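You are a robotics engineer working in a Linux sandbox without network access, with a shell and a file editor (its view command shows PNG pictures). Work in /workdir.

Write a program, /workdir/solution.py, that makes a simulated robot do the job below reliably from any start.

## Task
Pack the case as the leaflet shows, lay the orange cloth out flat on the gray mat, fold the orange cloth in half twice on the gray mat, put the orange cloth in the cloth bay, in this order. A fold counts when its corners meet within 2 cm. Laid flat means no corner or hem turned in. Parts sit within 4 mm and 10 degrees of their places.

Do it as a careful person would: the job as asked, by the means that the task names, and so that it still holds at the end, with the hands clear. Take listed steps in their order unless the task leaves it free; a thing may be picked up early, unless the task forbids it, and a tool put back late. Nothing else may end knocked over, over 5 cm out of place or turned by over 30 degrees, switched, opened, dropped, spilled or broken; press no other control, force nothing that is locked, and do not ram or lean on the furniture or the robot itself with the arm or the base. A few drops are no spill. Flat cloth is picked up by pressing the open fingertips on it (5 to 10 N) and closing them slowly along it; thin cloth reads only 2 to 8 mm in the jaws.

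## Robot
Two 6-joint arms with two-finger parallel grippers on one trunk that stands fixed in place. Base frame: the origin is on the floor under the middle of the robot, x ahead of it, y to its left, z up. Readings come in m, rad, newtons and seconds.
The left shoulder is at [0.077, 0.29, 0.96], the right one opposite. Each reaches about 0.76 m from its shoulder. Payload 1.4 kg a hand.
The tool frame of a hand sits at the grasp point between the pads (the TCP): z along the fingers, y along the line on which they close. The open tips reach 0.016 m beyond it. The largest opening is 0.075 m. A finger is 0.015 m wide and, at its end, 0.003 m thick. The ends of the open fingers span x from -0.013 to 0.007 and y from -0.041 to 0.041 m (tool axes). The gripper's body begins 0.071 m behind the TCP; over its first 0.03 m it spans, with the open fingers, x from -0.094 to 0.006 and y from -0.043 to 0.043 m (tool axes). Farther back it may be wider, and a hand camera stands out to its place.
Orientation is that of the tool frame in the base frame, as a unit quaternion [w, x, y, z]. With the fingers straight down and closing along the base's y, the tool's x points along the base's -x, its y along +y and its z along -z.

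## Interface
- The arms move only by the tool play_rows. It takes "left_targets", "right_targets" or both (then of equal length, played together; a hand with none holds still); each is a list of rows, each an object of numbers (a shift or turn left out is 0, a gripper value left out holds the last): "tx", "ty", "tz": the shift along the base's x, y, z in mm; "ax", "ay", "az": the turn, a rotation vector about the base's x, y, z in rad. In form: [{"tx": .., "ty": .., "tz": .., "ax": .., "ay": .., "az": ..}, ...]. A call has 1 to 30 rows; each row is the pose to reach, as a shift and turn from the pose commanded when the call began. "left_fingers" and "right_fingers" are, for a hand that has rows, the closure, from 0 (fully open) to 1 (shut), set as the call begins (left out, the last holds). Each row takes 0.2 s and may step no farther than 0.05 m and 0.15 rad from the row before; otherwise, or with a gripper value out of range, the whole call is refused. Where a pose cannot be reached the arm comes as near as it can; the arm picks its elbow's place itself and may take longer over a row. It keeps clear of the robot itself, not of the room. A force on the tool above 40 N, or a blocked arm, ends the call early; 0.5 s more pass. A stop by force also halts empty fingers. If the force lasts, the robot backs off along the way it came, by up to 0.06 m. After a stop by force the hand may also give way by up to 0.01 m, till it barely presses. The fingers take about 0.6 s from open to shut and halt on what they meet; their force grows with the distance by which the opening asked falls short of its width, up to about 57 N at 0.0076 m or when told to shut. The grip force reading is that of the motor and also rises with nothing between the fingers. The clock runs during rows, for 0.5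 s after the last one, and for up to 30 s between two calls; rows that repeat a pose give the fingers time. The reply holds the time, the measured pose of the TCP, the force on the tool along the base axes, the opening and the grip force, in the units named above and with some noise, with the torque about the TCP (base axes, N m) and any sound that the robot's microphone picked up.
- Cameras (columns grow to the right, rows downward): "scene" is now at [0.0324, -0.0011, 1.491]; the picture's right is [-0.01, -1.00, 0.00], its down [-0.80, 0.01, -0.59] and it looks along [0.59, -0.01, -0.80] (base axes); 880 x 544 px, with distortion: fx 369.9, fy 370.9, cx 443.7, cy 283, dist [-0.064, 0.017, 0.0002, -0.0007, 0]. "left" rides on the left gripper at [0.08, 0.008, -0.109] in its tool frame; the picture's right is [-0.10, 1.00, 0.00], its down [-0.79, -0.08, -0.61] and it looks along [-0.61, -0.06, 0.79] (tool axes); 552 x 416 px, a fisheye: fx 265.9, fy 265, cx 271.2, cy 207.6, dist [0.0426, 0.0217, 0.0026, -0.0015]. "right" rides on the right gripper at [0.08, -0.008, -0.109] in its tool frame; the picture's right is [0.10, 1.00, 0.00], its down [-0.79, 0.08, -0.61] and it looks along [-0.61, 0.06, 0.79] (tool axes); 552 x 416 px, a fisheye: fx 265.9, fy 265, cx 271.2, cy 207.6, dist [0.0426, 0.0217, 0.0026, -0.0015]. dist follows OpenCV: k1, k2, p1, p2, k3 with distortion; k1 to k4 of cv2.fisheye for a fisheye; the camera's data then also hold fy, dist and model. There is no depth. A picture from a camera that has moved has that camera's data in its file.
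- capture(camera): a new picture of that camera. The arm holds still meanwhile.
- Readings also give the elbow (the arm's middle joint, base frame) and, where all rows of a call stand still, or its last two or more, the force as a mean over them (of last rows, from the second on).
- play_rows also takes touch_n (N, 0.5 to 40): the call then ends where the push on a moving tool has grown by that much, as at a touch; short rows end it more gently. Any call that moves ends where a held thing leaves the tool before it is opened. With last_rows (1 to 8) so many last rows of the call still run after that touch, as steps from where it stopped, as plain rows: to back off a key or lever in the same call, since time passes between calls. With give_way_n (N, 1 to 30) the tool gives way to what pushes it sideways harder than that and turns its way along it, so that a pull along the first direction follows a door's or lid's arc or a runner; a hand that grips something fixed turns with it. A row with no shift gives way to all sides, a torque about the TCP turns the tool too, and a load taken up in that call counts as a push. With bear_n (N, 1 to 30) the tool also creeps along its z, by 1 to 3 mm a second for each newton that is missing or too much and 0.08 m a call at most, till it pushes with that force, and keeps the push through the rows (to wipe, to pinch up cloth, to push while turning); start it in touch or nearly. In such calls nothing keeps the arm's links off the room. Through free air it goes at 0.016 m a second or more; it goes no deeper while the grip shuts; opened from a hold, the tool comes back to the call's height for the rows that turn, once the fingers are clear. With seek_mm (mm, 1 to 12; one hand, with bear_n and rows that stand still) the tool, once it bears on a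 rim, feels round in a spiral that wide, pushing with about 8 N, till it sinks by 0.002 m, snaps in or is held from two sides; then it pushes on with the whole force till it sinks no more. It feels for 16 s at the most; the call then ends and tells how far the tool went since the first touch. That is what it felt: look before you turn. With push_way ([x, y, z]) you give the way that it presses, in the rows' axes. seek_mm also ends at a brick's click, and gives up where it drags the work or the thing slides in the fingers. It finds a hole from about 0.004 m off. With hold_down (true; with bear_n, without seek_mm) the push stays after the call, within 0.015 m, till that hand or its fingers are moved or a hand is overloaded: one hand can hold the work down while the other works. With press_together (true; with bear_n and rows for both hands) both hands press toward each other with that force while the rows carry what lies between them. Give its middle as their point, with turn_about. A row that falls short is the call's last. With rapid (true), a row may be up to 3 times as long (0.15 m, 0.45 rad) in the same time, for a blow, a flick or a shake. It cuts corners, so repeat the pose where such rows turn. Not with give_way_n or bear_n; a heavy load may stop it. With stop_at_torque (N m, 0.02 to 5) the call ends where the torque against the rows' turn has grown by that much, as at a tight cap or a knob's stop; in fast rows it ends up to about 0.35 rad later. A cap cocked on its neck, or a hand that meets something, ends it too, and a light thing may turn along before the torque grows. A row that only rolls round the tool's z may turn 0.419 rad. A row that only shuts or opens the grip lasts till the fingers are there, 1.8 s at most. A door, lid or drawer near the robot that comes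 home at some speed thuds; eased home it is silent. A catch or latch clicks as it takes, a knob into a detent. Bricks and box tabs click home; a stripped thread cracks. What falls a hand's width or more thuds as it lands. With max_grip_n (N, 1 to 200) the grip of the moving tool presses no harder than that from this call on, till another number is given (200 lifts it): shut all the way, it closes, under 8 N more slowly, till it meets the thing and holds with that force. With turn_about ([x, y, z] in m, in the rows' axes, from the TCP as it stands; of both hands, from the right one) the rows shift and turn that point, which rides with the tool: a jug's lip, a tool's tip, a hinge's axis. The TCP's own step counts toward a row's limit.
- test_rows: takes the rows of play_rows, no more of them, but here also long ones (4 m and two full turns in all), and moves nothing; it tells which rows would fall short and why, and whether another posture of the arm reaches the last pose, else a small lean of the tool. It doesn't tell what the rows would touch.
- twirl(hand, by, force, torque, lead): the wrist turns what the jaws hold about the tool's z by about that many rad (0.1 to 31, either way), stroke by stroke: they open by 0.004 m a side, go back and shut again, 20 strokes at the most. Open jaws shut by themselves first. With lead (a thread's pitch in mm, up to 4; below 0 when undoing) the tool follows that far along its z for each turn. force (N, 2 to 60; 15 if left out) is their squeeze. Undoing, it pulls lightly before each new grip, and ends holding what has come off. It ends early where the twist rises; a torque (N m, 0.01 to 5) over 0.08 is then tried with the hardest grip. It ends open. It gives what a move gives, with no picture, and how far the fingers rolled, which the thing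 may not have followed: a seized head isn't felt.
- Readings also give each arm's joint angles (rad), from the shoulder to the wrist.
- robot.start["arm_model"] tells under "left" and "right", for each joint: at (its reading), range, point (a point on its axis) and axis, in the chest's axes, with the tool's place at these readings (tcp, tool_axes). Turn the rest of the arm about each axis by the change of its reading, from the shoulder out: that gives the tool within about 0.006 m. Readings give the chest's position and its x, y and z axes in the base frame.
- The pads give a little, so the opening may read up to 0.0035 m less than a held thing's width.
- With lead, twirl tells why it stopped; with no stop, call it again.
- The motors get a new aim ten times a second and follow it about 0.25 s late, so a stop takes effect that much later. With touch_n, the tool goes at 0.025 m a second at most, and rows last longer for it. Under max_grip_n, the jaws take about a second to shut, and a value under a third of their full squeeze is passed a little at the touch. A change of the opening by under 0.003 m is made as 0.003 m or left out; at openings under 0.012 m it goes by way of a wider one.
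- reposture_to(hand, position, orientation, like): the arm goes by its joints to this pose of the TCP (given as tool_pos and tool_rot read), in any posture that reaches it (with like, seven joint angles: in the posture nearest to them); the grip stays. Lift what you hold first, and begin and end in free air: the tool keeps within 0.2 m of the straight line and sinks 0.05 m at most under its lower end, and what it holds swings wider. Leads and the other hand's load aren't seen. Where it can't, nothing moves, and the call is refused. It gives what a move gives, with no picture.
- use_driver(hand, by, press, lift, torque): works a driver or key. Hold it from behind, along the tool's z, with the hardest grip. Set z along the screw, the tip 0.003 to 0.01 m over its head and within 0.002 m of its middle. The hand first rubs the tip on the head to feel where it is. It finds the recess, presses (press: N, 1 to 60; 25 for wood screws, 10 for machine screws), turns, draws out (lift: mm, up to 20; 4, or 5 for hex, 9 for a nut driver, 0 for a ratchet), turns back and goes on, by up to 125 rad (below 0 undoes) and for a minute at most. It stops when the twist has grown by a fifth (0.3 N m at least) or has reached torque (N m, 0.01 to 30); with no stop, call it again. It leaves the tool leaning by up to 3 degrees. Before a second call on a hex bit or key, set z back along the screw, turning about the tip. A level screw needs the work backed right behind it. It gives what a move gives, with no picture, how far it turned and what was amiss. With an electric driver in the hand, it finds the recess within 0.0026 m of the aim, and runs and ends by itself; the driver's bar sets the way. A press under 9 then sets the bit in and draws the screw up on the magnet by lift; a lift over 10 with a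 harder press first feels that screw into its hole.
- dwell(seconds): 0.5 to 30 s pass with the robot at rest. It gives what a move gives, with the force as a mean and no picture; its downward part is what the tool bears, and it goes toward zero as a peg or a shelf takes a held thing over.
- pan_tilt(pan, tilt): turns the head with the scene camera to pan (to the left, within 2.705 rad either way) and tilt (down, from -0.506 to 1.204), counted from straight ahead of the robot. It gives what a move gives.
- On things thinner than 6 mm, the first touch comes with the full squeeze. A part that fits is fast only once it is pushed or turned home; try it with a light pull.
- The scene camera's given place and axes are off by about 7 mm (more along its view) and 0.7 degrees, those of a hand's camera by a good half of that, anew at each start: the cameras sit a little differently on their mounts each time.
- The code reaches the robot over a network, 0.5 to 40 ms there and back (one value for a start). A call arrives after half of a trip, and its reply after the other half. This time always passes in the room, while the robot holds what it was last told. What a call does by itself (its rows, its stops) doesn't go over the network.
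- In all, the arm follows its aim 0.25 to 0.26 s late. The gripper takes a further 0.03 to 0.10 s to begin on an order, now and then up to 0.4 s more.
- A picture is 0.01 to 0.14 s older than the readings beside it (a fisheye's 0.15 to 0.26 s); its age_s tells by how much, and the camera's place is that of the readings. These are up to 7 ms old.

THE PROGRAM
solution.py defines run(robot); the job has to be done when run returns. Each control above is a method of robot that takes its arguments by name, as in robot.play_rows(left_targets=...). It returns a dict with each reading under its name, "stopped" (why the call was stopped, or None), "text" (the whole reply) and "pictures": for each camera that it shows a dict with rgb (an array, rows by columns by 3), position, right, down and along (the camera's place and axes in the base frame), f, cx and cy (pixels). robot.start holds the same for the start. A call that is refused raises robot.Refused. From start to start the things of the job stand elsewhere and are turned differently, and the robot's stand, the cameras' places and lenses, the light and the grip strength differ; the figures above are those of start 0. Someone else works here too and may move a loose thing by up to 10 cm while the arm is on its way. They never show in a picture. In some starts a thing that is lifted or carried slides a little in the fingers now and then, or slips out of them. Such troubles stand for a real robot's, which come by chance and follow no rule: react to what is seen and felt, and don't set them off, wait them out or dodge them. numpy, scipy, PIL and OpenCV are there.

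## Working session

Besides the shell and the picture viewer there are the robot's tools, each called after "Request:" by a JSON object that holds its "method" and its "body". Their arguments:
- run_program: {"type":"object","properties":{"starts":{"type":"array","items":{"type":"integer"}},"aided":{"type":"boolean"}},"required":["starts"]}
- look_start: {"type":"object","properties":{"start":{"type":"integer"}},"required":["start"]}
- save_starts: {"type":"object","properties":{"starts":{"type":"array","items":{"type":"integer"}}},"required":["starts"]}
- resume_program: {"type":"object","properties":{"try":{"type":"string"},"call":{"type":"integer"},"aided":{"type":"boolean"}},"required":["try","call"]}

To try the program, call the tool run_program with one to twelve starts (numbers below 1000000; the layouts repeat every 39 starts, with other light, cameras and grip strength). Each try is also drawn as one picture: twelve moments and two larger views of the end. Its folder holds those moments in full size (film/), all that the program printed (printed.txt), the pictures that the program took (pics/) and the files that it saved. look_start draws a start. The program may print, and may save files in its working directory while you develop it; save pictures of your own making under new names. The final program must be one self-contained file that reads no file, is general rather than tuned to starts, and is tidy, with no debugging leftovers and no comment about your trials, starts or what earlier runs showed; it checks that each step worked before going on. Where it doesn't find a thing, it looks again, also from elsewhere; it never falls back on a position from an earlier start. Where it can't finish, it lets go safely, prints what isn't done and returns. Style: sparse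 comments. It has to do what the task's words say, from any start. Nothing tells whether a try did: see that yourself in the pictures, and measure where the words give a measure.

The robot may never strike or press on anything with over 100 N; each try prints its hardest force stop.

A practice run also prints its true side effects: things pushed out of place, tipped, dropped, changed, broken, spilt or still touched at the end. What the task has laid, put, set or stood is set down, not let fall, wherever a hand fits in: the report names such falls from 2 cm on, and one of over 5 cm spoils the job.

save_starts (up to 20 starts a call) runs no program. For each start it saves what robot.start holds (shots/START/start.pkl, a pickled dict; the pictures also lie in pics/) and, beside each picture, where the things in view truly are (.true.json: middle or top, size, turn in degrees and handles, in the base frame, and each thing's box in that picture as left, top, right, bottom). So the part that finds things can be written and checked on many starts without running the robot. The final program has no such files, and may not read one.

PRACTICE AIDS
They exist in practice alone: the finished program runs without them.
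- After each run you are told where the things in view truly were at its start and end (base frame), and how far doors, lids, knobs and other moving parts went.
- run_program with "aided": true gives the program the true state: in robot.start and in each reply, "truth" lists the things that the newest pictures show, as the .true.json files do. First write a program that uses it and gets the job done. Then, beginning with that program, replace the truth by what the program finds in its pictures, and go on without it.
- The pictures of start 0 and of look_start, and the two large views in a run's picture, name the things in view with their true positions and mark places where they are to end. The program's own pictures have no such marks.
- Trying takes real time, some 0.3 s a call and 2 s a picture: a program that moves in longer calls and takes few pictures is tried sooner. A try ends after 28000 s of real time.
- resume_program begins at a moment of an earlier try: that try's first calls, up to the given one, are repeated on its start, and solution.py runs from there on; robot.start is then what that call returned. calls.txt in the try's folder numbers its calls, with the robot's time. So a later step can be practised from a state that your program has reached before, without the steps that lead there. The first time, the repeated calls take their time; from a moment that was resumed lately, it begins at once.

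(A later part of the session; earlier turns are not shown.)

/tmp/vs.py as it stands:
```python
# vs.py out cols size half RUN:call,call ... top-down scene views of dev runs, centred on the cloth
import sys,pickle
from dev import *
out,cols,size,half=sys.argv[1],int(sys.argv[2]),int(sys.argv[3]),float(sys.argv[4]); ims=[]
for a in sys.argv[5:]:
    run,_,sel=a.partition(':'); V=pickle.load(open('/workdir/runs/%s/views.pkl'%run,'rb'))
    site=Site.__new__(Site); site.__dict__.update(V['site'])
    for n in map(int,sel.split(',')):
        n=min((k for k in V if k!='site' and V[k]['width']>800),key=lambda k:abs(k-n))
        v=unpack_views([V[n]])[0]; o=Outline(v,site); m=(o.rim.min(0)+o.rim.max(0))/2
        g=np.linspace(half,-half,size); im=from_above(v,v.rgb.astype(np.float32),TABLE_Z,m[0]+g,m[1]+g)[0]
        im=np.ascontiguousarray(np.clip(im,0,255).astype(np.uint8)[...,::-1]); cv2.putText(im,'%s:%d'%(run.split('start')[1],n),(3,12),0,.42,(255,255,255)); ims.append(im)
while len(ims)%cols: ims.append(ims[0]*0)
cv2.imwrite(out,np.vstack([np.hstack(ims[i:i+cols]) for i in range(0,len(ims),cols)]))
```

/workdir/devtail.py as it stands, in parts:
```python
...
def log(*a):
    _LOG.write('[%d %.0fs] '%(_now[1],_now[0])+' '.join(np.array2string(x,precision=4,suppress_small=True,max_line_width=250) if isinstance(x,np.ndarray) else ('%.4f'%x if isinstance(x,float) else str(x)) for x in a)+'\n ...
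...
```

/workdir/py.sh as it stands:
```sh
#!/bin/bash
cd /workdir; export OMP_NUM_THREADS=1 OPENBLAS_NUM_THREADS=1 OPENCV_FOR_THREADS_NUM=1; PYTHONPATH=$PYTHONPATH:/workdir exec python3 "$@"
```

```bash
cd /workdir && for r in 053 057; do sed -n '/checkpoint flat/,/checkpoint f1/p' runs/${r}_start25/log.txt | head -32 | cut -c1-170; done; sed -n '/checkpoint f1/,$p' runs/057_start19/log.txt | grep -v "passing\|change\|MEET" | cut -c1-190 | head -40
```

```text
[74 147s] checkpoint flat call 74
[74 147s] press [('left', [-118, 58], [-1.53, 0.15, 0.0], [-1.57, 0.15, 0.0]), ('right', [-102, -180], [1.58, 0.15, 0.0], [1.57, 0.15, 0.0])] cost 0.1700
[78 154s]   change 0.0172
[80 157s]   pressed left miss [-1.4  0.6 -1. ] F [-1.1  0.  13.4]
[80 157s]   pressed right miss [-1.3 -0.2 -0.2] F [-1.2 -0.2 10.2]
[82 160s]   shut left 0.0020 12.0000
[82 160s]   shut right 0.0020 13.2000
[83 160s] shut TRUE open 0.9000 top 0.7570 corners [[100, 102, 2], [119, -163, 1], [-114, -193, 0], [-129, 71, 1]]
[86 163s]   carried left 0.0020 11.8000 miss [ 2.3 -0.  -0.6] F [ 0.7  0.8 -1. ]
[86 163s]   carried right 0.0020 12.8000 miss [-0.8  0.  -0.7] F [ 2.5  3.  -0.3]
[87 166s]   carried left 0.0020 12.0000 miss [-1.1 -2.7  0.9] F [ 1.8 -0.5  1.9]
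[87 166s]   carried right 0.0020 13.3000 miss [-0.6  4.1  6. ] F [-0.1  1.4  1.7]
[88 166s] trailed TRUE open 0.6000 top 0.8570 corners [[-112, 110, 1], [-116, -152, 2], [26, -165, 97], [20, 88, 95]]
[88 166s]    misses {'left': [-3.0, 18.0], 'right': [-9.0, 15.0]}
[89 169s]   carried left 0.0020 11.3000 miss [ 1.1  2.3 -1.7] F [ 2.6  0.3 -0.8]
[89 169s]   carried right 0.0020 13.2000 miss [-0.  -1.1 -3.7] F [ 2.9  2.2 -1.3]
[90 169s] late TRUE open 0.5000 top 0.8040 corners [[-122, 112, 1], [-108, -151, 2], [-56, -154, 40], [-53, 110, 45]]
[90 169s]    misses {'left': [-9.0, 2.0], 'right': [8.0, 1.0]}
[91 171s]   carried left 0.0020 11.9000 miss [-0.3 -0.3 -0.8] F [0.2 0.8 2. ]
[91 171s]   carried right 0.0020 13.8000 miss [0.3 0.5 1.2] F [ 0.7 -1.5  1.3]
[98 180s]  TRUE open 0.4900 top 0.7530 corners [[-147, 114, 1], [-123, -149, 1], [-122, -151, 1], [-137, 111, 2]]
[98 180s]  MEET [ 2.2 10.5]
[98 180s] area 0.493 2(-122,-150 a92 f0.4) x(0,-144 a94 f0.5) x(-16,126 a88 f0.2) 0(-147,113 a86 f0.4) [123 271 131 265]
[98 180s] checkpoint f1 call 98
[218 382s] checkpoint flat call 218
[218 382s] press [('left', [-126, 70], [-1.46, 0.15, 0.0], [-1.57, 0.15, 0.0]), ('right', [-117, -169], [1.72, 0.15, 0.0], [1.57, 0.15, 0.0])] cost 0.1695
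[222 389s]   change 0.0111
[224 392s]   pressed left miss [-1.4 -0.7 -1.3] F [-0.1  0.5 13.6]
[224 392s]   pressed right miss [-0.8 -0.  -0.7] F [-0.8 -0.7 10.7]
[226 395s]   shut left 0.0016 59.3000
[226 395s]   shut right 0.0023 6.3000
[227 395s] shut TRUE open 0.9000 top 0.7540 corners [[-126, -182, 0], [-141, 83, 3], [96, 96, 1], [112, -167, 1]]
[85 163s] checkpoint flat call 85
[85 163s] press [('left', [-127, 69], [-1.51, 0.15, 0.0], [-1.57, 0.15, 0.0]), ('right', [-108, -167], [1.68, 0.15, 0.0], [1.57, 0.15, 0.0])] cost 0.1695
[85 163s]    passing [0.0934 0.0934 0.0934]
[89 170s]   change 0.0216
[91 173s]   pressed left miss [-2.4 -0.6 -1.1] F [-0.4  1.1 13. ]
[91 173s]   pressed right miss [-0.5 -0.4 -1.7] F [ 0.6  0.9 10. ]
[93 176s]   shut left 0.0023 7.5000
[93 176s]   shut right 0.0016 58.8000
[94 176s] shut TRUE open 0.9200 top 0.7530 corners [[105, 103, 1], [113, -162, 1], [-116, -179, 1], [-137, 83, 0]]
[97 179s]   carried left 0.0023 7.5000 miss [-0.2  0.6 -0.7] F [-0.9  0.1 -2.7]
[97 179s]   carried right 0.0016 58.5000 miss [ 0.2  1.  -2. ] F [-0.7  0.2 -1.5]
[98 182s]   carried left 0.0023 6.6000 miss [-0.3 -1.7 -0.6] F [-1.6 -0.4  1.6]
[98 182s]   carried right 0.0016 58.9000 miss [-2.1  0.9  2.8] F [-2.  -0.5 -0.1]
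[99 182s] trailed TRUE open 0.6000 top 0.8530 corners [[-109, 97, 1], [-101, -166, 2], [38, -168, 93], [36, 88, 94]]
[99 182s]    misses {'left': [-16.0, 3.0], 'right': [-8.0, 0.0]}
[100 185s]   carried left 0.0023 7.1000 miss [ 0.7  1.3 -2.7] F [ 2.8 -1.1  0.2]
[100 185s]   carried right 0.0016 58.8000 miss [-0.4 -0.3 -3.5] F [ 3.6  1.9 -1.1]
[101 185s] late TRUE open 0.5100 top 0.8030 corners [[-110, 97, 1], [-101, -166, 3], [-41, -167, 41], [-50, 94, 44]]
[101 185s]    misses {'left': [-1.0, 1.0], 'right': [0.0, -0.0]}
[102 187s]   carried left 0.0023 7.5000 miss [-1.4 -0.5 -0.1] F [1.3 1.1 1.6]
[102 187s]   carried right 0.0016 59.9000 miss [1.  1.8 1.2] F [0.7 0.1 2.4]
[103 187s] arrived TRUE open 0.4600 top 0.7610 corners [[-116, 98, 1], [-101, -166, 1], [-95, -165, 2], [-109, 94, 2]]
[103 187s] arrived MEET [6.2 8.1]
[107 193s]    passing [0.1529 0.1326 0.1222]
[110 197s]  TRUE open 0.4800 top 0.7530 corners [[-127, 98, 1], [-116, -167, 1], [-120, -167, 1], [-127, 94, 2]]
[110 197s]  MEET [4.  4.1]
[110 197s] area 0.483 2(-119,-166 a90 f0.3) x(5,-168 a89 f0.2) x(2,103 a86 f0.4) 0(-127,97 a86 f0.4) [124 271 130 264]
[110 197s] checkpoint f1 call 110
[175 312s] checkpoint f1 call 175
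[175 312s] press [('left', [-93, -194], [-0.09, 0.0, -0.02], [-0.09, 0.0, 0.7])] cost 0.0197
[181 327s]   pressed left miss [-2.1  5.2  7.2] F [-0.3  3.2 17.5]
[186 334s]   shut left 0.0017 50.0000
[187 334s] shut TRUE open 0.4600 top 0.7590 corners [[-135, 54, 5], [-129, 55, 4], [-149, -202, 2], [-143, -204, 3]]
[193 343s] SETBACK the cloth was not pinched
[196 350s]  TRUE open 0.4800 top 0.7590 corners [[-135, 54, 5], [-129, 55, 4], [-152, -205, 4], [-143, -202, 3]]
[196 350s] area 0.488 2(-152,-204 a88 f0.5) x(-31,-218 a93 f0.4) x(-7,52 a84 f0.4) 0(-132,56 a91 f0.4) [122 272 125 262]
[196 350s] checkpoint f1 call 196
[196 350s] press [('left', [-91, -197], [-0.08, 0.0, -0.04], [-0.08, 0.0, 0.7])] cost 0.0197
[202 365s]   pressed left miss [-0.8 -3.1 30.4] F [-0.8  2.8 26.7]
[207 370s]   shut left 0.0000 36.5000
[208 370s] shut TRUE open 0.4800 top 0.7590 corners [[-135, 54, 5], [-129, 55, 4], [-152, -205, 4], [-143, -202, 3]]
[214 379s] SETBACK the cloth was not pinched
[217 386s]  TRUE open 0.4800 top 0.7590 corners [[-135, 54, 5], [-129, 55, 4], [-152, -205, 4], [-143, -202, 3]]
[217 386s] area 0.488 2(-152,-204 a88 f0.4) x(-31,-218 a93 f0.3) x(-6,52 a83 f0.6) 0(-132,56 a93 f0.5) [122 272 126 262]
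[217 386s] checkpoint f1 call 217
[217 386s] press [('left', [-91, -197], [-0.08, 0.0, -0.01], [-0.08, 0.0, 0.7])] cost 0.0197
[223 401s]   pressed left miss [-0.4 -2.7 29.5] F [ 0.2  4.3 26.7]
[228 407s]   shut left 0.0000 38.7000
[229 407s] shut TRUE open 0.4800 top 0.7590 corners [[-135, 54, 5], [-129, 55, 4], [-152, -205, 4], [-143, -202, 3]]
[235 417s] SETBACK the cloth was not pinched
[236 423s] DEVSTOP
[236 423s] wall 778.0323
```

```bash
cd /workdir && grep -h -A1 "^DOUBLING" runs/054_start52/solution.py sol_055.py | grep 0.107; for f in runs/05[1-7]_start*/log.txt; do awk -v f=$f '/checkpoint f1/{s=1;p=0} s&&!p&&/press \[/{match($0,/\[-?[0-9]+, -?[0-9]+\]/); a=substr($0,RSTART+1,RLENGTH-2); p=1} s&&/pressed left/{match($0,/miss.*/); m=substr($0,RSTART)} s&&/  shut left/{split(a,b,","); printf "%s x%s %s %s@%d %s\n", b[2], b[1], m, $(NF-1)*1000, $NF, f; s=0}' $f; done | sort -n | sed 's#runs/##;s#/log.txt##' | head -16; grep -n "def clearance" -A22 src/f_plan.py; grep -n "def over_case" -A12 src/f_plan.py; sed -n '/checkpoint flat/,/checkpoint f1/p' runs/057_start19/log.txt | grep "TRUE\|misses\|press \[" | cut -c1-170
```

```text
                     (0.107, 0, 0.079), (0.066, 0, 0.052), (0.023, 0, 0.021), (0.016, 0, 0.002)])
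                     (0.107, 0, 0.079), (0.066, 0, 0.052), (0.017, 0, 0.02), (0.013, 0, 0.002)])
 -197 x-91 miss [-0.4 -2.7 29.5] F [ 0.2  4.3 26.7] 0@38 057_start19
 -197 x-91 miss [-0.8 -3.1 30.4] F [-0.8  2.8 26.7] 0@36 057_start19
 -194 x-93 miss [-2.1  5.2  7.2] F [-0.3  3.2 17.5] 1.7@50 057_start19
 -185 x1 miss [ 0.4 -0.6 -1. ] F [-0.3 -1.6 10.3] 7.4@22 052_start8
 -180 x-17 miss [ 0.1  0.3 -1.7] F [ 2.9 -1.6  9.5] 2.5@15 054_start62
 -175 x-20 miss [-1.5  1.8 -1.6] F [ 1.  -0.6  9.5] 4.6@10 053_start8
 -173 x-101 miss [-1.1  0.4 -1.4] F [ 0.2 -1.7 10.3] 1.9@56 053_start0
 -173 x-54 miss [ 0.8  0.9 -0.9] F [-4.   4.6  9.1] 4.6@6 053_start35
 -173 x-75 miss [-2.1  0.4 -1.4] F [-1.1  1.6  9.6] 3.6@12 054_start58
 -172 x-10 miss [ 0.8  0.1 -1.9] F [ 1.8 -2.  10.7] 2.4@49 053_start33
 -172 x-57 miss [ 0.2 -0.4 -1.1] F [-0.8  1.9  9.6] 7.3@17 053_start35
 -170 x-58 miss [ 0.7 -0.4 -1.2] F [-2.   2.4  9.9] 3.2@11 051_start35
 -169 x-4 miss [-1.4 -0.1 -1.5] F [-2.2  1.8  8.7] 3.2@8 056_start8
 -169 x-95 miss [ 0.5 -0.1 -0.7] F [ 0.1  0.3 10. ] 2.9@11 051_start0
 -168 x-43 miss [-0.6  0.9 -1. ] F [-0.5  1.9  9.4] 1.9@57 053_start1
 -166 x-7 miss [-1.4 -0.8 -1.9] F [-0.8  0.7  9.7] 7@23 053_start33
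49:    def clearance(self, T, width, near=None):
50-        """How far the hand at this pose stays from things, and how far above its least height over the floor."""
51-        points = self.points if near is None else near
52-        outline = hand_outline(width)
53-        low = apply(T, outline) - (0.0025 + 0.04 * np.maximum(-outline[:, 2:], 0)) * UP
54-        low = low[low[:, 2] < RIM_Z + 0.01]
55-        return (np.min(hand_gap(apply(inverse(T), points), width), initial=0.05),
56-                np.min(low[:, 2] - self.site.floor(low + 0.003 * DIAGONALS), initial=0.01))
57-
58-    def over_case(self, T, width):
59-        """Whether the hand at this pose stays above the case and its board."""
60-        points = apply(T, hand_outline(width)) + 0.005 * DIAGONALS
61-        floor = self.site.floor(points)
62-        return not np.any((floor > BAY_Z * self.site.within("case", points, CASE_HALF)) & (floor > TABLE_Z)
63-                          & (points[..., 2] < floor + 0.004))
64-
65-    def around(self, point, reach=0.2):
66-        return self.points[np.linalg.norm(self.points - point, axis=1) < reach]
67-
68-
69-def lifted(T, width, load=None, z=CLEAR_Z):
70-    """The pose straight above at which the hand and its load (points in the tool's frame) stay over this height."""
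71-    points = hand_outline(width) if load is None else np.vstack([hand_outline(width), load])
58:    def over_case(self, T, width):
59-        """Whether the hand at this pose stays above the case and its board."""
60-        points = apply(T, hand_outline(width)) + 0.005 * DIAGONALS
61-        floor = self.site.floor(points)
62-        return not np.any((floor > BAY_Z * self.site.within("case", points, CASE_HALF)) & (floor > TABLE_Z)
63-                          & (points[..., 2] < floor + 0.004))
64-
65-    def around(self, point, reach=0.2):
66-        return self.points[np.linalg.norm(self.points - point, axis=1) < reach]
67-
68-
69-def lifted(T, width, load=None, z=CLEAR_Z):
70-    """The pose straight above at which the hand and its load (points in the tool's frame) stay over this height."""
[150 271s] press [('left', [-128, 85], [1.53, 0.0, 0.0], [1.57, 0.0, 0.0]), ('right', [-125, -153], [1.64, 0.15, 0.0], [1.57, 0.15, 0.0])] cost 0.1507
[159 287s] shut TRUE open 0.9000 top 0.7560 corners [[-140, 97, 0], [98, 81, 1], [89, -181, 1], [-136, -167, 1]]
[164 294s] trailed TRUE open 0.5700 top 0.8570 corners [[13, 78, 93], [-120, 60, 12], [-117, -197, 4], [10, -178, 98]]
[164 294s]    misses {'left': [0.0, -16.0], 'right': [2.0, -19.0]}
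[166 297s] late TRUE open 0.5100 top 0.8040 corners [[-60, 64, 42], [-113, 58, 12], [-129, -199, 4], [-60, -199, 42]]
[166 297s]    misses {'left': [7.0, -2.0], 'right': [-11.0, -1.0]}
[168 300s] arrived TRUE open 0.4600 top 0.7590 corners [[-110, 64, 1], [-115, 61, 1], [-141, -200, 4], [-124, -199, 2]]
[175 312s]  TRUE open 0.4800 top 0.7570 corners [[-132, 61, 6], [-130, 59, 4], [-154, -199, 4], [-149, -198, 4]]
```

```bash
cd /workdir && grep -n "area\|checkpoint\|misses" runs/057_start11/log.txt | cut -c1-150 | sed -n 4,24p; ./py.sh /tmp/vs.py v/a.png 4 440 0.16 057_start11:74,76,83,95 057_start11:167,169,176,188 057_start32:146,148,155,190
```

```text
51:[58 104s] area 0.968 2(-101,-88 a84 f0.7) 1(162,-83 a86 f0.7) 0(159,181 a91 f0.3) 3(-98,173 a92 f0.4) [264 264 258 261]
53:[58 104s] checkpoint flat call 58
67:[72 122s]    misses {'left': [-6.0, 12.0], 'right': [-9.0, 11.0]}
71:[74 125s]    misses {'left': [-7.0, 2.0], 'right': [5.0, 0.0]}
79:[83 138s] area 0.489 2(-48,-74 a95 f0.7) x(74,-67 a89 f0.2) x(56,202 a87 f0.4) 0(-65,191 a90 f0.2) [123 270 122 266]
80:[83 138s] checkpoint f1 call 83
90:[104 177s] area 0.475 2(-46,-69 a93 f0.6) x(62,-62 a85 f0.7) x(57,203 a86 f0.4) 0(-64,194 a91 f0.3) [109 266 122 264]
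116:[129 213s] area 0.902 2(-135,-83 a94 f1.6) 1(102,-65 a93 f0.6) 0(84,197 a91 f0.4) 3(-131,176 a110 f1.4) [238 263 216 259]
128:[140 232s] area 0.962 2(-84,-82 a97 f2.0) 1(163,-72 a91 f0.7) 0(151,193 a90 f0.2) 3(-102,176 a85 f0.7) [248 265 253 259]
140:[151 250s] area 0.974 2(-95,-87 a84 f1.0) 1(166,-68 a94 f0.5) 0(151,193 a90 f0.3) 3(-101,176 a86 f0.5) [263 262 253 264]
142:[151 250s] checkpoint flat call 151
156:[165 268s]    misses {'left': [-3.0, 15.0], 'right': [-9.0, 15.0]}
160:[167 271s]    misses {'left': [-9.0, 2.0], 'right': [7.0, -0.0]}
168:[176 283s] area 0.475 2(-53,-70 a85 f0.7) x(76,-65 a86 f0.5) x(55,206 a86 f0.5) 0(-66,194 a90 f0.3) [130 272 122 264]
169:[176 283s] checkpoint f1 call 176
179:[197 321s] area 0.477 2(-45,-68 a88 f0.5) x(68,-62 a83 f0.7) x(56,207 a86 f0.3) 0(-65,195 a89 f0.3) [114 270 122 264]
180:[197 321s] checkpoint f1 call 197
190:[218 359s] area 0.476 2(-49,-68 a89 f0.6) x(65,-61 a80 f1.1) x(57,206 a86 f0.5) 0(-64,195 a90 f0.3) [115 268 122 264]
191:[218 359s] checkpoint f1 call 218
```

View /workdir/v/a.png

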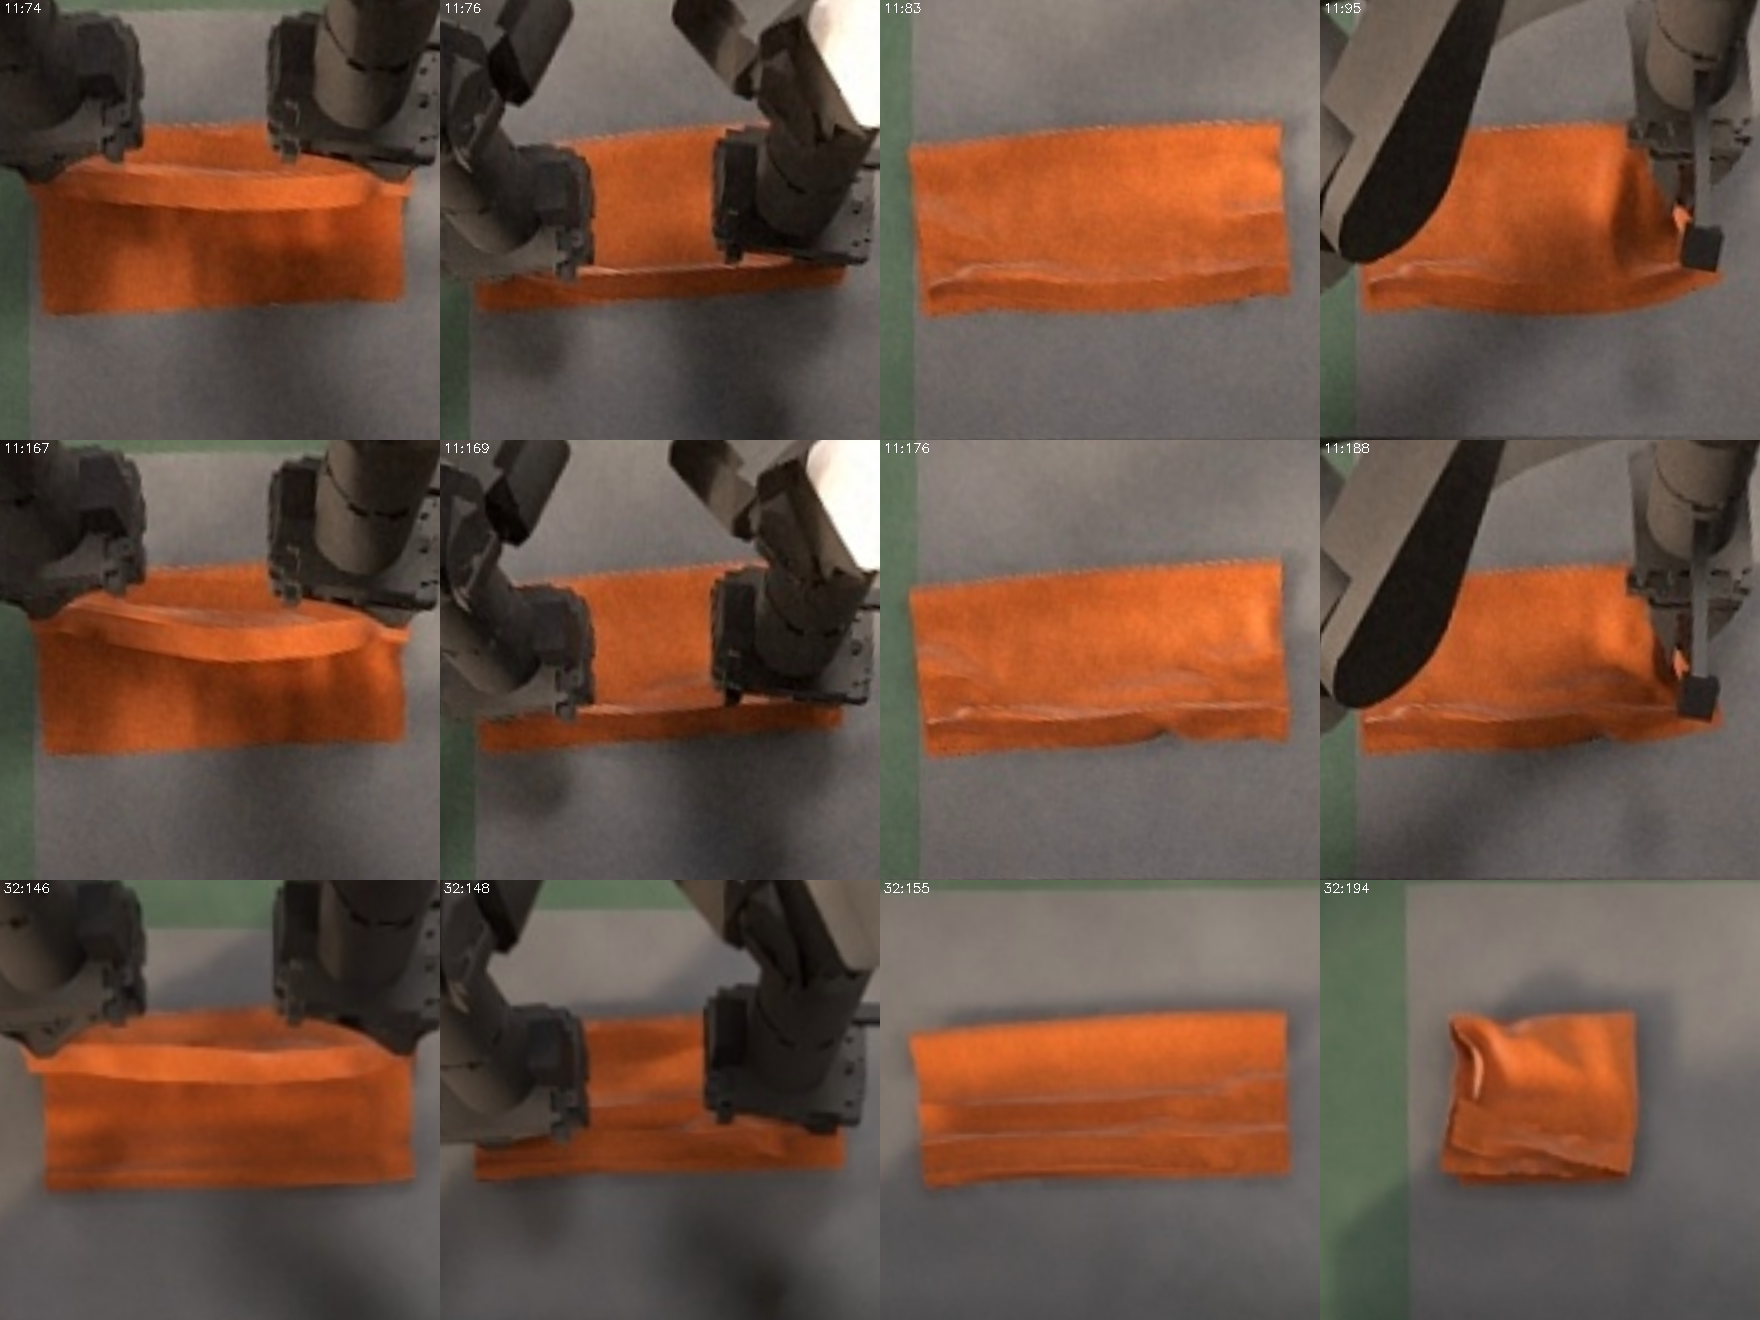

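```bash
cd /workdir && cat > /tmp/ext.py <<'E'
import sys,re,glob,ast,numpy as np
rows=[]
for run in sys.argv[1:]:
  for d in sorted(glob.glob('runs/%s_*'%run)):
    order=None;ex=[];on=False
    for l in open(d+'/log.txt'):
        m=re.match(r'\[(\d+) \d+s\] (.*?) ?TRUE open (\S+) top \S+ corners (.*)',l)
        if m:
            c=np.array(ast.literal_eval(m[4])); note=m[2].strip(); last=c
            if on and note=='arrived': arr=c[order]-c[order[0]]; lb=c[order[0]]
            if on and note=='' and len(ex)>1: r=c[order]-c[order[0]]; fin=r; moved=c[order[0]][1]-lb[1]
        elif 'checkpoint flat' in l:
            k=np.argsort(last[:,0]); near=k[:2][np.argsort(last[k[:2],1])]; far=k[2:][np.argsort(last[k[2:],1])]; order=[far[1],near[1],near[0],far[0]]
        elif 'checkpoint f1' in l: on=True; ex=[]
        elif 'extent' in l: ex.append([float(v) for v in l.split('[')[-1].strip()[:-1].split()])
        elif on and ' area' in l and len(ex)>1:
            hem=ex[0][1]; L=[hem-e[0] for e in ex]; pulls=sum(min(1.8*(v-125),16) for v in L[1:] if 1<v-125<30)
            rows.append((fin[2,1]+fin[3,1],'%-12s L %-26s pulls %2d arr RT %4d,z%2d RB %4d,z%2d -> RT %3d RB %3d LBmoved %d  %s'%(d[5:],' '.join('%.0f'%v for v in L),pulls,arr[2,1],arr[2,2],arr[3,1],arr[3,2],fin[2,1],fin[3,1],moved,l.strip().split('[')[-1] if l.strip().endswith(']') else ''))); on=False
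for r in sorted(rows): print(r[1])
E
python3 /tmp/ext.py 052 053 054 056 057
```

```text
057_start32  L 149 131 124                pulls 10 arr RT   -8,z43 RB  -32,z16 -> RT   8 RB -29 LBmoved 0  126 131 117 123]
053_start7   L 144 126                    pulls  0 arr RT  -20,z30 RB   -9,z24 -> RT  -9 RB  -6 LBmoved -1  126 119 141 124]
054_start62  L 125 121                    pulls  0 arr RT  -50,z38 RB  -59,z39 -> RT  -6 RB  -9 LBmoved 0  131 133 133 130]
054_start57  L 143 129 126 125            pulls  9 arr RT  -40,z32 RB  -41,z28 -> RT  -4 RB -10 LBmoved 0  134 132 134 129]
053_start35  L 148 130 127 123            pulls 13 arr RT  -42,z33 RB  -47,z27 -> RT  -4 RB  -9 LBmoved 1  137 136 133 135]
054_start55  L 144 137 126 125            pulls 18 arr RT   -3,z26 RB  -12,z29 -> RT  -3 RB -10 LBmoved 0  137 124 136 130]
053_start11  L 143 124                    pulls  0 arr RT  -37,z35 RB  -50,z26 -> RT  -4 RB  -8 LBmoved 0  140 133 128 128]
057_start33  L 140 126 123                pulls  2 arr RT  -24,z44 RB  -41,z42 -> RT   2 RB  -9 LBmoved 0  134 131 133 135]
053_start1   L 144 125                    pulls  0 arr RT    5,z10 RB  -15,z35 -> RT   1 RB  -7 LBmoved 0  137 134 128 128]
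056_start32  L 124 128 127 126            pulls  9 arr RT  -29,z45 RB  -47,z39 -> RT  -3 RB  -3 LBmoved 1  133 133 133 128]
052_start11  L 143 130 126                pulls  9 arr RT    0,z 6 RB  -49,z38 -> RT   0 RB  -2 LBmoved -1  128 131 128 127]
054_start56  L 145 132 126 126            pulls 15 arr RT  -10,z43 RB  -23,z42 -> RT   7 RB  -9 LBmoved 0  141 133 129 137]
052_start15  L 140 128 126                pulls  5 arr RT  -19,z43 RB  -24,z39 -> RT   4 RB  -5 LBmoved 0  135 138 121 135]
054_start58  L 148 136 124                pulls 16 arr RT   -7,z35 RB  -17,z24 -> RT   7 RB  -8 LBmoved 0  133 119 138 119]
056_start11  L 141 123                    pulls  0 arr RT  -42,z53 RB  -44,z38 -> RT   3 RB  -4 LBmoved 0  136 129 129 131]
052_start9   L 139 128 125                pulls  5 arr RT  -10,z33 RB  -17,z35 -> RT   4 RB  -3 LBmoved 0  137 136 131 132]
052_start3   L 140 127 126                pulls  3 arr RT  -33,z44 RB  -42,z45 -> RT   7 RB  -5 LBmoved 0  136 138 124 140]
054_start59  L 138 124                    pulls  0 arr RT  -37,z40 RB  -34,z34 -> RT   5 RB  -3 LBmoved -1  137 131 141 126]
053_start0   L 148 128 125                pulls  5 arr RT    6,z15 RB  -46,z38 -> RT   3 RB   0 LBmoved 0  136 136 114 132]
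052_start25  L 136 126 125                pulls  2 arr RT  -22,z46 RB  -25,z45 -> RT   5 RB  -1 LBmoved 0  136 138 121 133]
056_start1   L 143 133 125                pulls 14 arr RT   -7,z36 RB  -31,z31 -> RT   5 RB  -1 LBmoved 0  137 131 136 129]
052_start12  L 143 132 126                pulls 12 arr RT  -19,z41 RB  -35,z40 -> RT   8 RB  -3 LBmoved 0  131 139 117 133]
053_start8   L 144 128 121                pulls  6 arr RT  -20,z37 RB  -25,z38 -> RT   7 RB  -2 LBmoved 0  141 134 133 127]
057_start35  L 141 129 126                pulls  7 arr RT  -35,z41 RB  -36,z32 -> RT   6 RB  -1 LBmoved 3  135 133 136 129]
053_start32  L 144 125                    pulls  0 arr RT  -28,z41 RB  -28,z38 -> RT   8 RB  -1 LBmoved 0  137 136 134 134]
054_start54  L 140 129 127 126            pulls 11 arr RT  -15,z37 RB  -35,z38 -> RT  11 RB  -4 LBmoved 0  133 138 123 140]
056_start0   L 133 126 124                pulls  2 arr RT  -27,z41 RB  -40,z25 -> RT   8 RB   0 LBmoved 0  135 137 125 134]
053_start19  L 140 123                    pulls  0 arr RT    8,z26 RB    2,z30 -> RT   7 RB   2 LBmoved 1  136 143 120 135]
054_start53  L 141 129 127 124            pulls 10 arr RT  -22,z42 RB  -29,z41 -> RT  11 RB  -1 LBmoved 0  136 136 128 139]
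057_start0   L 137 129 122                pulls  6 arr RT  -17,z44 RB  -32,z43 -> RT   4 RB   6 LBmoved 13  135 136 129 132]
057_start25  L 145 132 126                pulls 12 arr RT  -18,z30 RB  -37,z37 -> RT   7 RB   3 LBmoved 0  138 136 130 131]
053_start1   L 144 129 123                pulls  7 arr RT   10,z12 RB    3,z31 -> RT   6 RB   5 LBmoved 0  137 131 132 132]
054_start52  L 138 126 125                pulls  2 arr RT  -20,z35 RB  -21,z34 -> RT  10 RB   1 LBmoved 1  134 136 129 138]
056_start14  L 147 132 125                pulls 13 arr RT   11,z17 RB  -18,z34 -> RT  10 RB   2 LBmoved 0  142 111 132 129]
057_start1   L 142 132 124                pulls 12 arr RT  -18,z41 RB  -24,z47 -> RT   9 RB   4 LBmoved 0  137 136 130 132]
057_start4   L 140 128 123                pulls  5 arr RT  -32,z30 RB  -35,z23 -> RT  10 RB   3 LBmoved 1  137 135 128 134]
056_start25  L 136 125                    pulls  0 arr RT   -2,z38 RB  -31,z45 -> RT  10 RB   4 LBmoved 0  148 127 132 129]
057_start14  L 142 129 126                pulls  6 arr RT   15,z 5 RB  -11,z26 -> RT  14 RB   2 LBmoved 0  138 137 128 120]
052_start13  L 143 130 125                pulls  8 arr RT   13,z11 RB  -24,z38 -> RT  12 RB   6 LBmoved 1  134 138 120 138]
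054_start61  L 136 125                    pulls  0 arr RT  -32,z54 RB  -41,z51 -> RT  11 RB   7 LBmoved 2  136 135 128 134]
053_start4   L 143 128 124                pulls  5 arr RT    4,z35 RB  -33,z23 -> RT  16 RB   3 LBmoved -2  140 135 118 138]
056_start7   L 134 123                    pulls  0 arr RT   -5,z43 RB  -15,z43 -> RT  13 RB   8 LBmoved 0  140 129 137 135]
052_start10  L 145 130 126 125            pulls 10 arr RT    5,z24 RB  -10,z32 -> RT  18 RB   4 LBmoved 0  136 135 112 139]
053_start25  L 142 125                    pulls  0 arr RT  -43,z41 RB  -41,z40 -> RT  12 RB  10 LBmoved 0  138 151 123 131]
054_start60  L 145 129 124                pulls  6 arr RT  -24,z46 RB  -23,z41 -> RT  15 RB   9 LBmoved 0  139 136 126 139]
053_start33  L 137 117                    pulls  0 arr RT  -14,z54 RB  -37,z42 -> RT  16 RB  12 LBmoved 1  138 142 114 134]
057_start7   L 140 129 126                pulls  7 arr RT  -13,z49 RB  -39,z45 -> RT  23 RB   7 LBmoved 0  133 132 127 141]
052_start6   L 141 127 126 125            pulls  5 arr RT   -2,z31 RB  -21,z43 -> RT  21 RB  16 LBmoved 1  133 144 115 138]
056_start19  L 131 120                    pulls  0 arr RT   -2,z37 RB  -36,z35 -> RT  18 RB  19 LBmoved 0  139 131 135 139]
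056_start4   L 135 124                    pulls  0 arr RT  -41,z29 RB  -43,z33 -> RT  26 RB  26 LBmoved 1  137 142 129 137]
056_start8   L 134 121                    pulls  0 arr RT   20,z 8 RB  -46,z32 -> RT  29 RB  24 LBmoved 2  143 143 132 105]
053_start25  L 136 121                    pulls  0 arr RT   -5,z49 RB  -48,z32 -> RT  26 RB  28 LBmoved 1  138 148 122 143]
```

```bash
cd /workdir && cat src/l_fold.py
```

```text
STEPS, BLUR = 60, 0.007
DOUBLING = np.array([(-0.02, 0, 0.22), (0.04, 0, 0.188), (0.1, 0, 0.158), (0.144, 0, 0.125), (0.137, 0, 0.099),
                     (0.107, 0, 0.079), (0.066, 0, 0.052), (0.017, 0, 0.02), (0.013, 0, 0.002)])
DRAWING = np.array([(-0.024, 0.195, 0.005), (-0.016, 0.16, 0.045), (-0.008, 0.12, 0.055), (0.007, 0.04, 0.045),
                    (0.017, -0.02, 0.018), (0.022, -0.048, 0.005)])
PAIR_BITE, STACK_BITE, LEEWAY, TRAIL, LOWER_HALF = 0.036, 0.025, 0.007, 0.7, 0.125
# How thick two and four layers are taken to be, at the first try to grip them and at the next ones.
PAIR, STACK = (0.0009, 0.0016, 0.0003), (0.005, 0.0045, 0.0032, 0.002)
# The shortest and the longest that the right, far, left and near sides of a true fold are.
HALVED = np.array([(0.11, 0.246, 0.11, 0.246), (0.141, 0.283, 0.141, 0.276)])
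QUARTERED = np.array([(0.121, 0.104, 0.104, 0.12), (0.15, 0.146, 0.146, 0.143)])


def is_folded(outline, bounds, share, leeway):
    """Whether the outline has such sides; layers whose corners miss each other by 2 cm make one of them 1 cm longer."""
    quad = outline.quad()
    return bool(quad and np.abs(np.clip(sides_of(quad), *bounds) - sides_of(quad)).max() <= leeway
                and abs(outline.area / SIDE ** 2 / share - 1) < 0.11 + 8 * leeway and outline.on_mat(0.025))


class Folder:
    """Folds the flat cloth twice and puts it in its bay. A quad's corners count from the near right one."""

    def __init__(self, hands):
        self.hands, self.rig, self.room = hands, hands.rig, hands.room
        self.bay = apply(hands.site.poses["case"], vec(*BAY, BAY_Z))
        self.pair = self.stack = None

    def halving(self, quad):
        """Both hands lift the cloth by its near hem, trail its far half on the mat and come back over that."""
        grips = {self.rig.left: Grip(quad[3], True), self.rig.right: Grip(quad[0], False)}
        x, y, _ = self.hands.mat
        middle = vec(max(0.32, x - 0.12), np.clip(0.07, y - 0.05, y + 0.045), TABLE_Z)
        routes, turns = {}, {}
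        for arm, grip in grips.items():
            hem = middle + (0, arm.side * (SIDE / 2 - FROM_SIDE - 0.003), 0.002)
            routes[arm] = [*curve(grip.point, hem - (0.04, 0, 0), 0.245, RISING), *(hem + DOUBLING)]
            shares = np.minimum(np.arange(len(routes[arm])) / 4, 1)
            turns[arm] = shares * wrap(-arm.side * np.pi / 2 - heading_of(grip.along))
        return Handling(self.room, routes, {arm: heading_of(grip.into) for arm, grip in grips.items()}, turns,
                        slides={arm: vec(-0.02, 0, 0) for arm in grips}, slack=0.2)

    def misses(self, fold, reach):
        """How far each hand's landing is from its place over the corner under it, and whether that hem lies flat."""
        outline, misses, ends = Outline(self.rig.scene(), self.hands.site), {}, []
        true_cloth(self.rig, 'trailed' if reach > 0.04 else 'late')  # DEV
        for arm, route in fold.routes.items():
            expected = route[-1] + (-DOUBLING[-1, 0], arm.side * FROM_SIDE, 0)
            seen = [corner for corner in outline.corners if corner.flaw < 2
                    and corner.inward @ vec(1, -arm.side, 0) > 1.2 and norm(corner.point - expected) < reach]
            if seen:
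                ends.append(min(seen, key=lambda corner: norm(corner.point - expected)))
                misses[arm] = (ends[-1].point - expected) * (1, 1, 0)
        log('   misses', {a.name: (m[:2] * 1000).round().tolist() for a, m in misses.items()})  # DEV
        left, right = (misses.get(arm, sum(misses.values(), np.zeros(3))) for arm in fold.arms)
        excess = vec(0, max(left[1] - right[1] - 0.003, 0) / 2, 0)
        flat = len(ends) == 2 and outline.strays(*ends) + 0.25 * abs(left[0] - right[0]) < 0.013
        return dict(zip(fold.arms, (left - excess, right + excess))), flat

    def halve(self, fold):
        """The trailing corners slide back as the cloth doubles over, so they are looked at before that and after it."""
        hands, turn = self.hands, fold.count - 5
        self.pair, self.stack = itertools.cycle(PAIR), itertools.cycle(STACK)
        hands.pinch(fold)
        hands.carry(fold, 1, 5, 0.03)
        peek(hands, 'hanging')  # DEV
        for again in (True, True, False):
            hands.carry(fold, 6, turn, 0.03)
            misses, sound = self.misses(fold, 0.06)
            if sound or not again:
                break
            self.rig.play(self.rig.lines(fold.poses(range(turn, 4, -1), 0.015 * UP), rest=2))
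        fold.shift(misses)
        hands.carry(fold, turn + 1, turn + 2, 0.015)
        fold.shift({arm: np.clip(miss, -0.016, 0.016) for arm, miss in self.misses(fold, 0.03)[0].items()})
        hands.carry(fold, turn + 3, step=0.015)
        peek(hands, 'arrived')  # DEV
        hands.open_out(fold, -1, {arm: vec(-1, 0, 0) for arm in fold.arms})
        hands.withdraw(fold)

    @staticmethod
    def across(quad, right, left):
        """Points of the right and the left side, this far from their near corners."""
        near_right, far_right, far_left, near_left = (corner.point for corner in quad)
        return near_right + right * unit(far_right - near_right), near_left + left * unit(far_left - near_left)

    def quartering(self, quad):
        """The left hand takes both layers of the right side over to the left one, with its fingertips trailing."""
        arm, (start, end) = self.rig.left, self.across(quad, 0.061, 0.061)
        into = unit(end - start)
        route = curve(start + PAIR_BITE * into, end - (PAIR_BITE - 0.008) * into + 0.008 * UP, 0.095, TURNING)
        dips = np.outer((0, 0, 0.2, 0.5, 0.8, 1, 1, 1), TRAIL * into)
        fold = Handling(self.room, {arm: route}, {arm: heading_of(into)}, slides={arm: 0.05 * into + 0.004 * UP},
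                        opening=PAIR_BITE + LEEWAY, slack=0.15, dips=dips)
        fold.into, fold.corner = into, quad[3].point
        return fold

    def extent(self, fold):
        """Where the cloth begins and ends along its near side, counted from the corner that stays."""
        rim = Outline(self.rig.scene(), self.hands.site).rim - fold.corner
        strip = rim[np.abs(rim @ np.cross(fold.into, UP) - 0.019) < 0.011] @ fold.into
        ends = [np.median(end) if len(end) else 0.0 for end in (strip[strip < -0.06], strip[strip > -0.03])]
        log('   extent', np.round(ends, 4) * 1000)  # DEV
        return ends

    def quarter(self, fold):
        """Turns the side over, then draws it on till the crease has rolled to the middle."""
        hands = self.hands
        hands.plough(fold, next(self.pair), 2.0, thickest=0.0058)
        hands.carry(fold, 1, 4, 0.02)
        crease, hem = self.extent(fold)
        if hem - crease > 0.19:
            self.rig.play(self.rig.lines(fold.poses([3, 2, 1, 0]), 0.02))
            hands.open_out(fold, 0, {self.rig.left: -fold.into})
            hands.withdraw(fold, 0)
            raise Setback("the lower layer stayed behind")
        true_cloth(self.rig, 'top')  # DEV
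        fold.shift({self.rig.left: 0.012 * UP})
        hands.carry(fold, 5, step=0.02)
        for _ in range(3):
            surplus = hem - self.extent(fold)[0] - LOWER_HALF
            true_cloth(self.rig, 'arrived')  # DEV
            if not 0.001 < surplus < 0.03:
                break
            fold.shift({self.rig.left: min(1.8 * surplus, 0.016) * fold.into})
            hands.carry(fold, fold.count - 1, step=0.01)
        fold.shift({self.rig.left: -0.012 * UP})
        hands.carry(fold, fold.count - 1, step=0.01)
        hands.sweep(fold)
        hands.withdraw(fold)

    def iron(self, quad):
        """The left hand strokes the stack's open corner flat while the right one pins the crease; or it just presses."""
        hands, (left, right) = self.hands, self.hands.arms
        crease, side = self.across(quad, 0.03, 0.021)
        way = unit(quad[3].point - quad[0].point)
        stroke = Handling(self.room, {left: [side - 0.058 * way]}, {left: heading_of(way)}, slides={left: 0.058 * way},
                          opening=0.0, dips=[0.5 * way])
        if stroke.feasible:
            stroke.assist(self.room, right, crease + 0.016 * way)
        log('iron', stroke.cost, len(stroke.helpers))  # DEV
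        if stroke.helpers:
            hands.press(stroke, 2.5)
            hands.slide(stroke, 0, stroke.slides | {right: 0.0}, 2.5)
            peek(hands, 'ironed')  # DEV
        else:
            stroke = Handling(self.room, {left: [side - 0.02 * way]}, {left: heading_of(way)}, opening=0.02, slack=1.2)
            hands.press(stroke, PINCH_N)
        hands.withdraw(stroke)

    def stowing(self, quad):
        """The right hand takes the stack by its last crease and draws it over the case's wall, so that it never hangs."""
        arm, crease = self.rig.right, self.across(quad, 0.085, 0.085)[0]
        into = unit(quad[3].point + quad[2].point - quad[1].point - quad[0].point)
        grip = crease + STACK_BITE * into
        route = [grip, grip + 0.014 * UP, *apply(self.hands.site.poses["case"], DRAWING + (*BAY, BAY_Z))]
        turns = np.clip(np.arange(len(route)) - 1, 0, 1) * wrap(np.pi / 2 - heading_of(into))
        stow = Handling(self.room, {arm: route}, {arm: heading_of(into)}, {arm: turns},
                        opening=STACK_BITE + LEEWAY, slack=0.2)
        stow.into, stow.corner = into, quad[3].point + 0.036 * quad[3].inward
        return stow

    def stow(self, stow):
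        hands = self.hands
        hands.plough(stow, next(self.stack), 6.0, stow.corner)
        hands.carry(stow, 1, 3, 0.02)
        hands.carry(stow, 4, step=0.02)
        peek(hands, 'arrived')  # DEV
        hands.open_out(stow, -1, {self.rig.right: vec(0, -1, 0)})
        hands.withdraw(stow)

    def stowed(self, leeway):
        """Whether the folded cloth lies inside its bay; its upper layers seem to reach farther from the camera."""
        self.rig.park([self.rig.right])
        self.rig.face(self.bay)
        outline = Outline(self.rig.scene(), self.hands.site, BAY_Z + 0.004)
        true_cloth(self.rig, 'bay')  # DEV
        if outline.area < 0.2 * SIDE ** 2:
            return False
        own = apply(inverse(self.hands.site.poses["case"]), outline.rim)[:, :2] - BAY
        log('in bay', outline.area / SIDE ** 2, own.min(0), own.max(0), sides_of(q) if (q := outline.quad()) else '')  # DEV
        quad = outline.quad()
        if FORCE_REDO and FORCE_REDO.pop(): return False  # DEV
        inside = np.all((own > -BAY_HALF - 0.004) & (own < BAY_HALF + (0.012, 0.004)))
        return bool(inside and quad and sides_of(quad)[3] < 0.143 + leeway)


class ClothJob:
    """Takes the cloth from a heap to its bay; each step is chosen by how the cloth is seen to lie."""

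    def __init__(self, rig, bodies):
        self.hands = Hands(rig, bodies)
        self.spreader, self.folder = Spreader(self.hands), Folder(self.hands)
        self.folds, self.ironed, self.restarts, self.doubtful = 0, False, 0, False

    def folded(self, outline, bounds, share):
        """Each new start sets more creases, which blur the outline and make it less likely that another does better."""
        fair = is_folded(outline, bounds, share, min(self.restarts, 1) * BLUR)
        rough = not fair and self.restarts > 1 and is_folded(outline, bounds, share, 3 * BLUR)
        self.doubtful |= rough
        return fair or rough

    def step(self):
        """Tells whether the cloth is stowed."""
        outline, folder, folds = self.hands.survey(), self.folder, self.folds
        quad = outline.quad()
        if folds == 2 and quad and not self.ironed and outline.area < 0.3 * SIDE ** 2:
            self.ironed = True
            folder.iron(quad)
            return False
        if folds == 2 and self.folded(outline, QUARTERED, 0.25) and (stow := folder.stowing(quad)).feasible:
            checkpoint('f2', self.hands.rig)  # DEV
            inspect(self.hands, quad)  # DEV
            folder.stow(stow)
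            return folder.stowed(self.restarts * BLUR)
        if folds and self.folded(outline, HALVED, 0.49) and (fold := folder.quartering(quad)).feasible:
            checkpoint('f1', self.hands.rig)  # DEV
            self.folds, self.ironed = 2, False
            folder.quarter(fold)
            return False
        self.folds, self.doubtful = 0, False
        if folds and outline.area < 0.7 * SIDE ** 2:
            log('BADFOLD', folds)  # DEV
            print("The fold is not true; starting over.")
            self.restarts += 1
            self.spreader.areas, self.spreader.tucks = [], 0
            self.spreader.begin([corner.point for corner in quad[1:3]] if quad else (), 4.0)
            if outline.area < 0.4 * SIDE ** 2:
                self.spreader.fetch(outline, quad[3:] if quad else [])
                return False
        wear = np.clip((self.spreader.lays + 3 * self.restarts - 3) / 4, 0, 1)
        ready = is_flat(outline, wear) and (fold := folder.halving(quad)).feasible
        if self.spreader.touch_up(outline, not ready):
            return False
        if ready:
            checkpoint('flat', self.hands.rig)  # DEV
            self.folds = 1
            folder.halve(fold)
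        else:
            self.spreader.rearrange(outline)
        return False

    def do(self):
        hands, setbacks = self.hands, 0
        hands.stand_by(hands.arms)
        for _ in range(STEPS):
            _now[0] - T0[0] > LIMIT and DEVSTOP()  # DEV
            try:
                if self.step():
                    return
                setbacks = 0
            except (Setback, Unfinished) as setback:
                log('SETBACK', setback)  # DEV
                print("Trying again:", setback)
                hands.clear()
                if (setbacks := setbacks + 1) > 7:
                    break
        raise Unfinished("the cloth is not folded and stowed")
```

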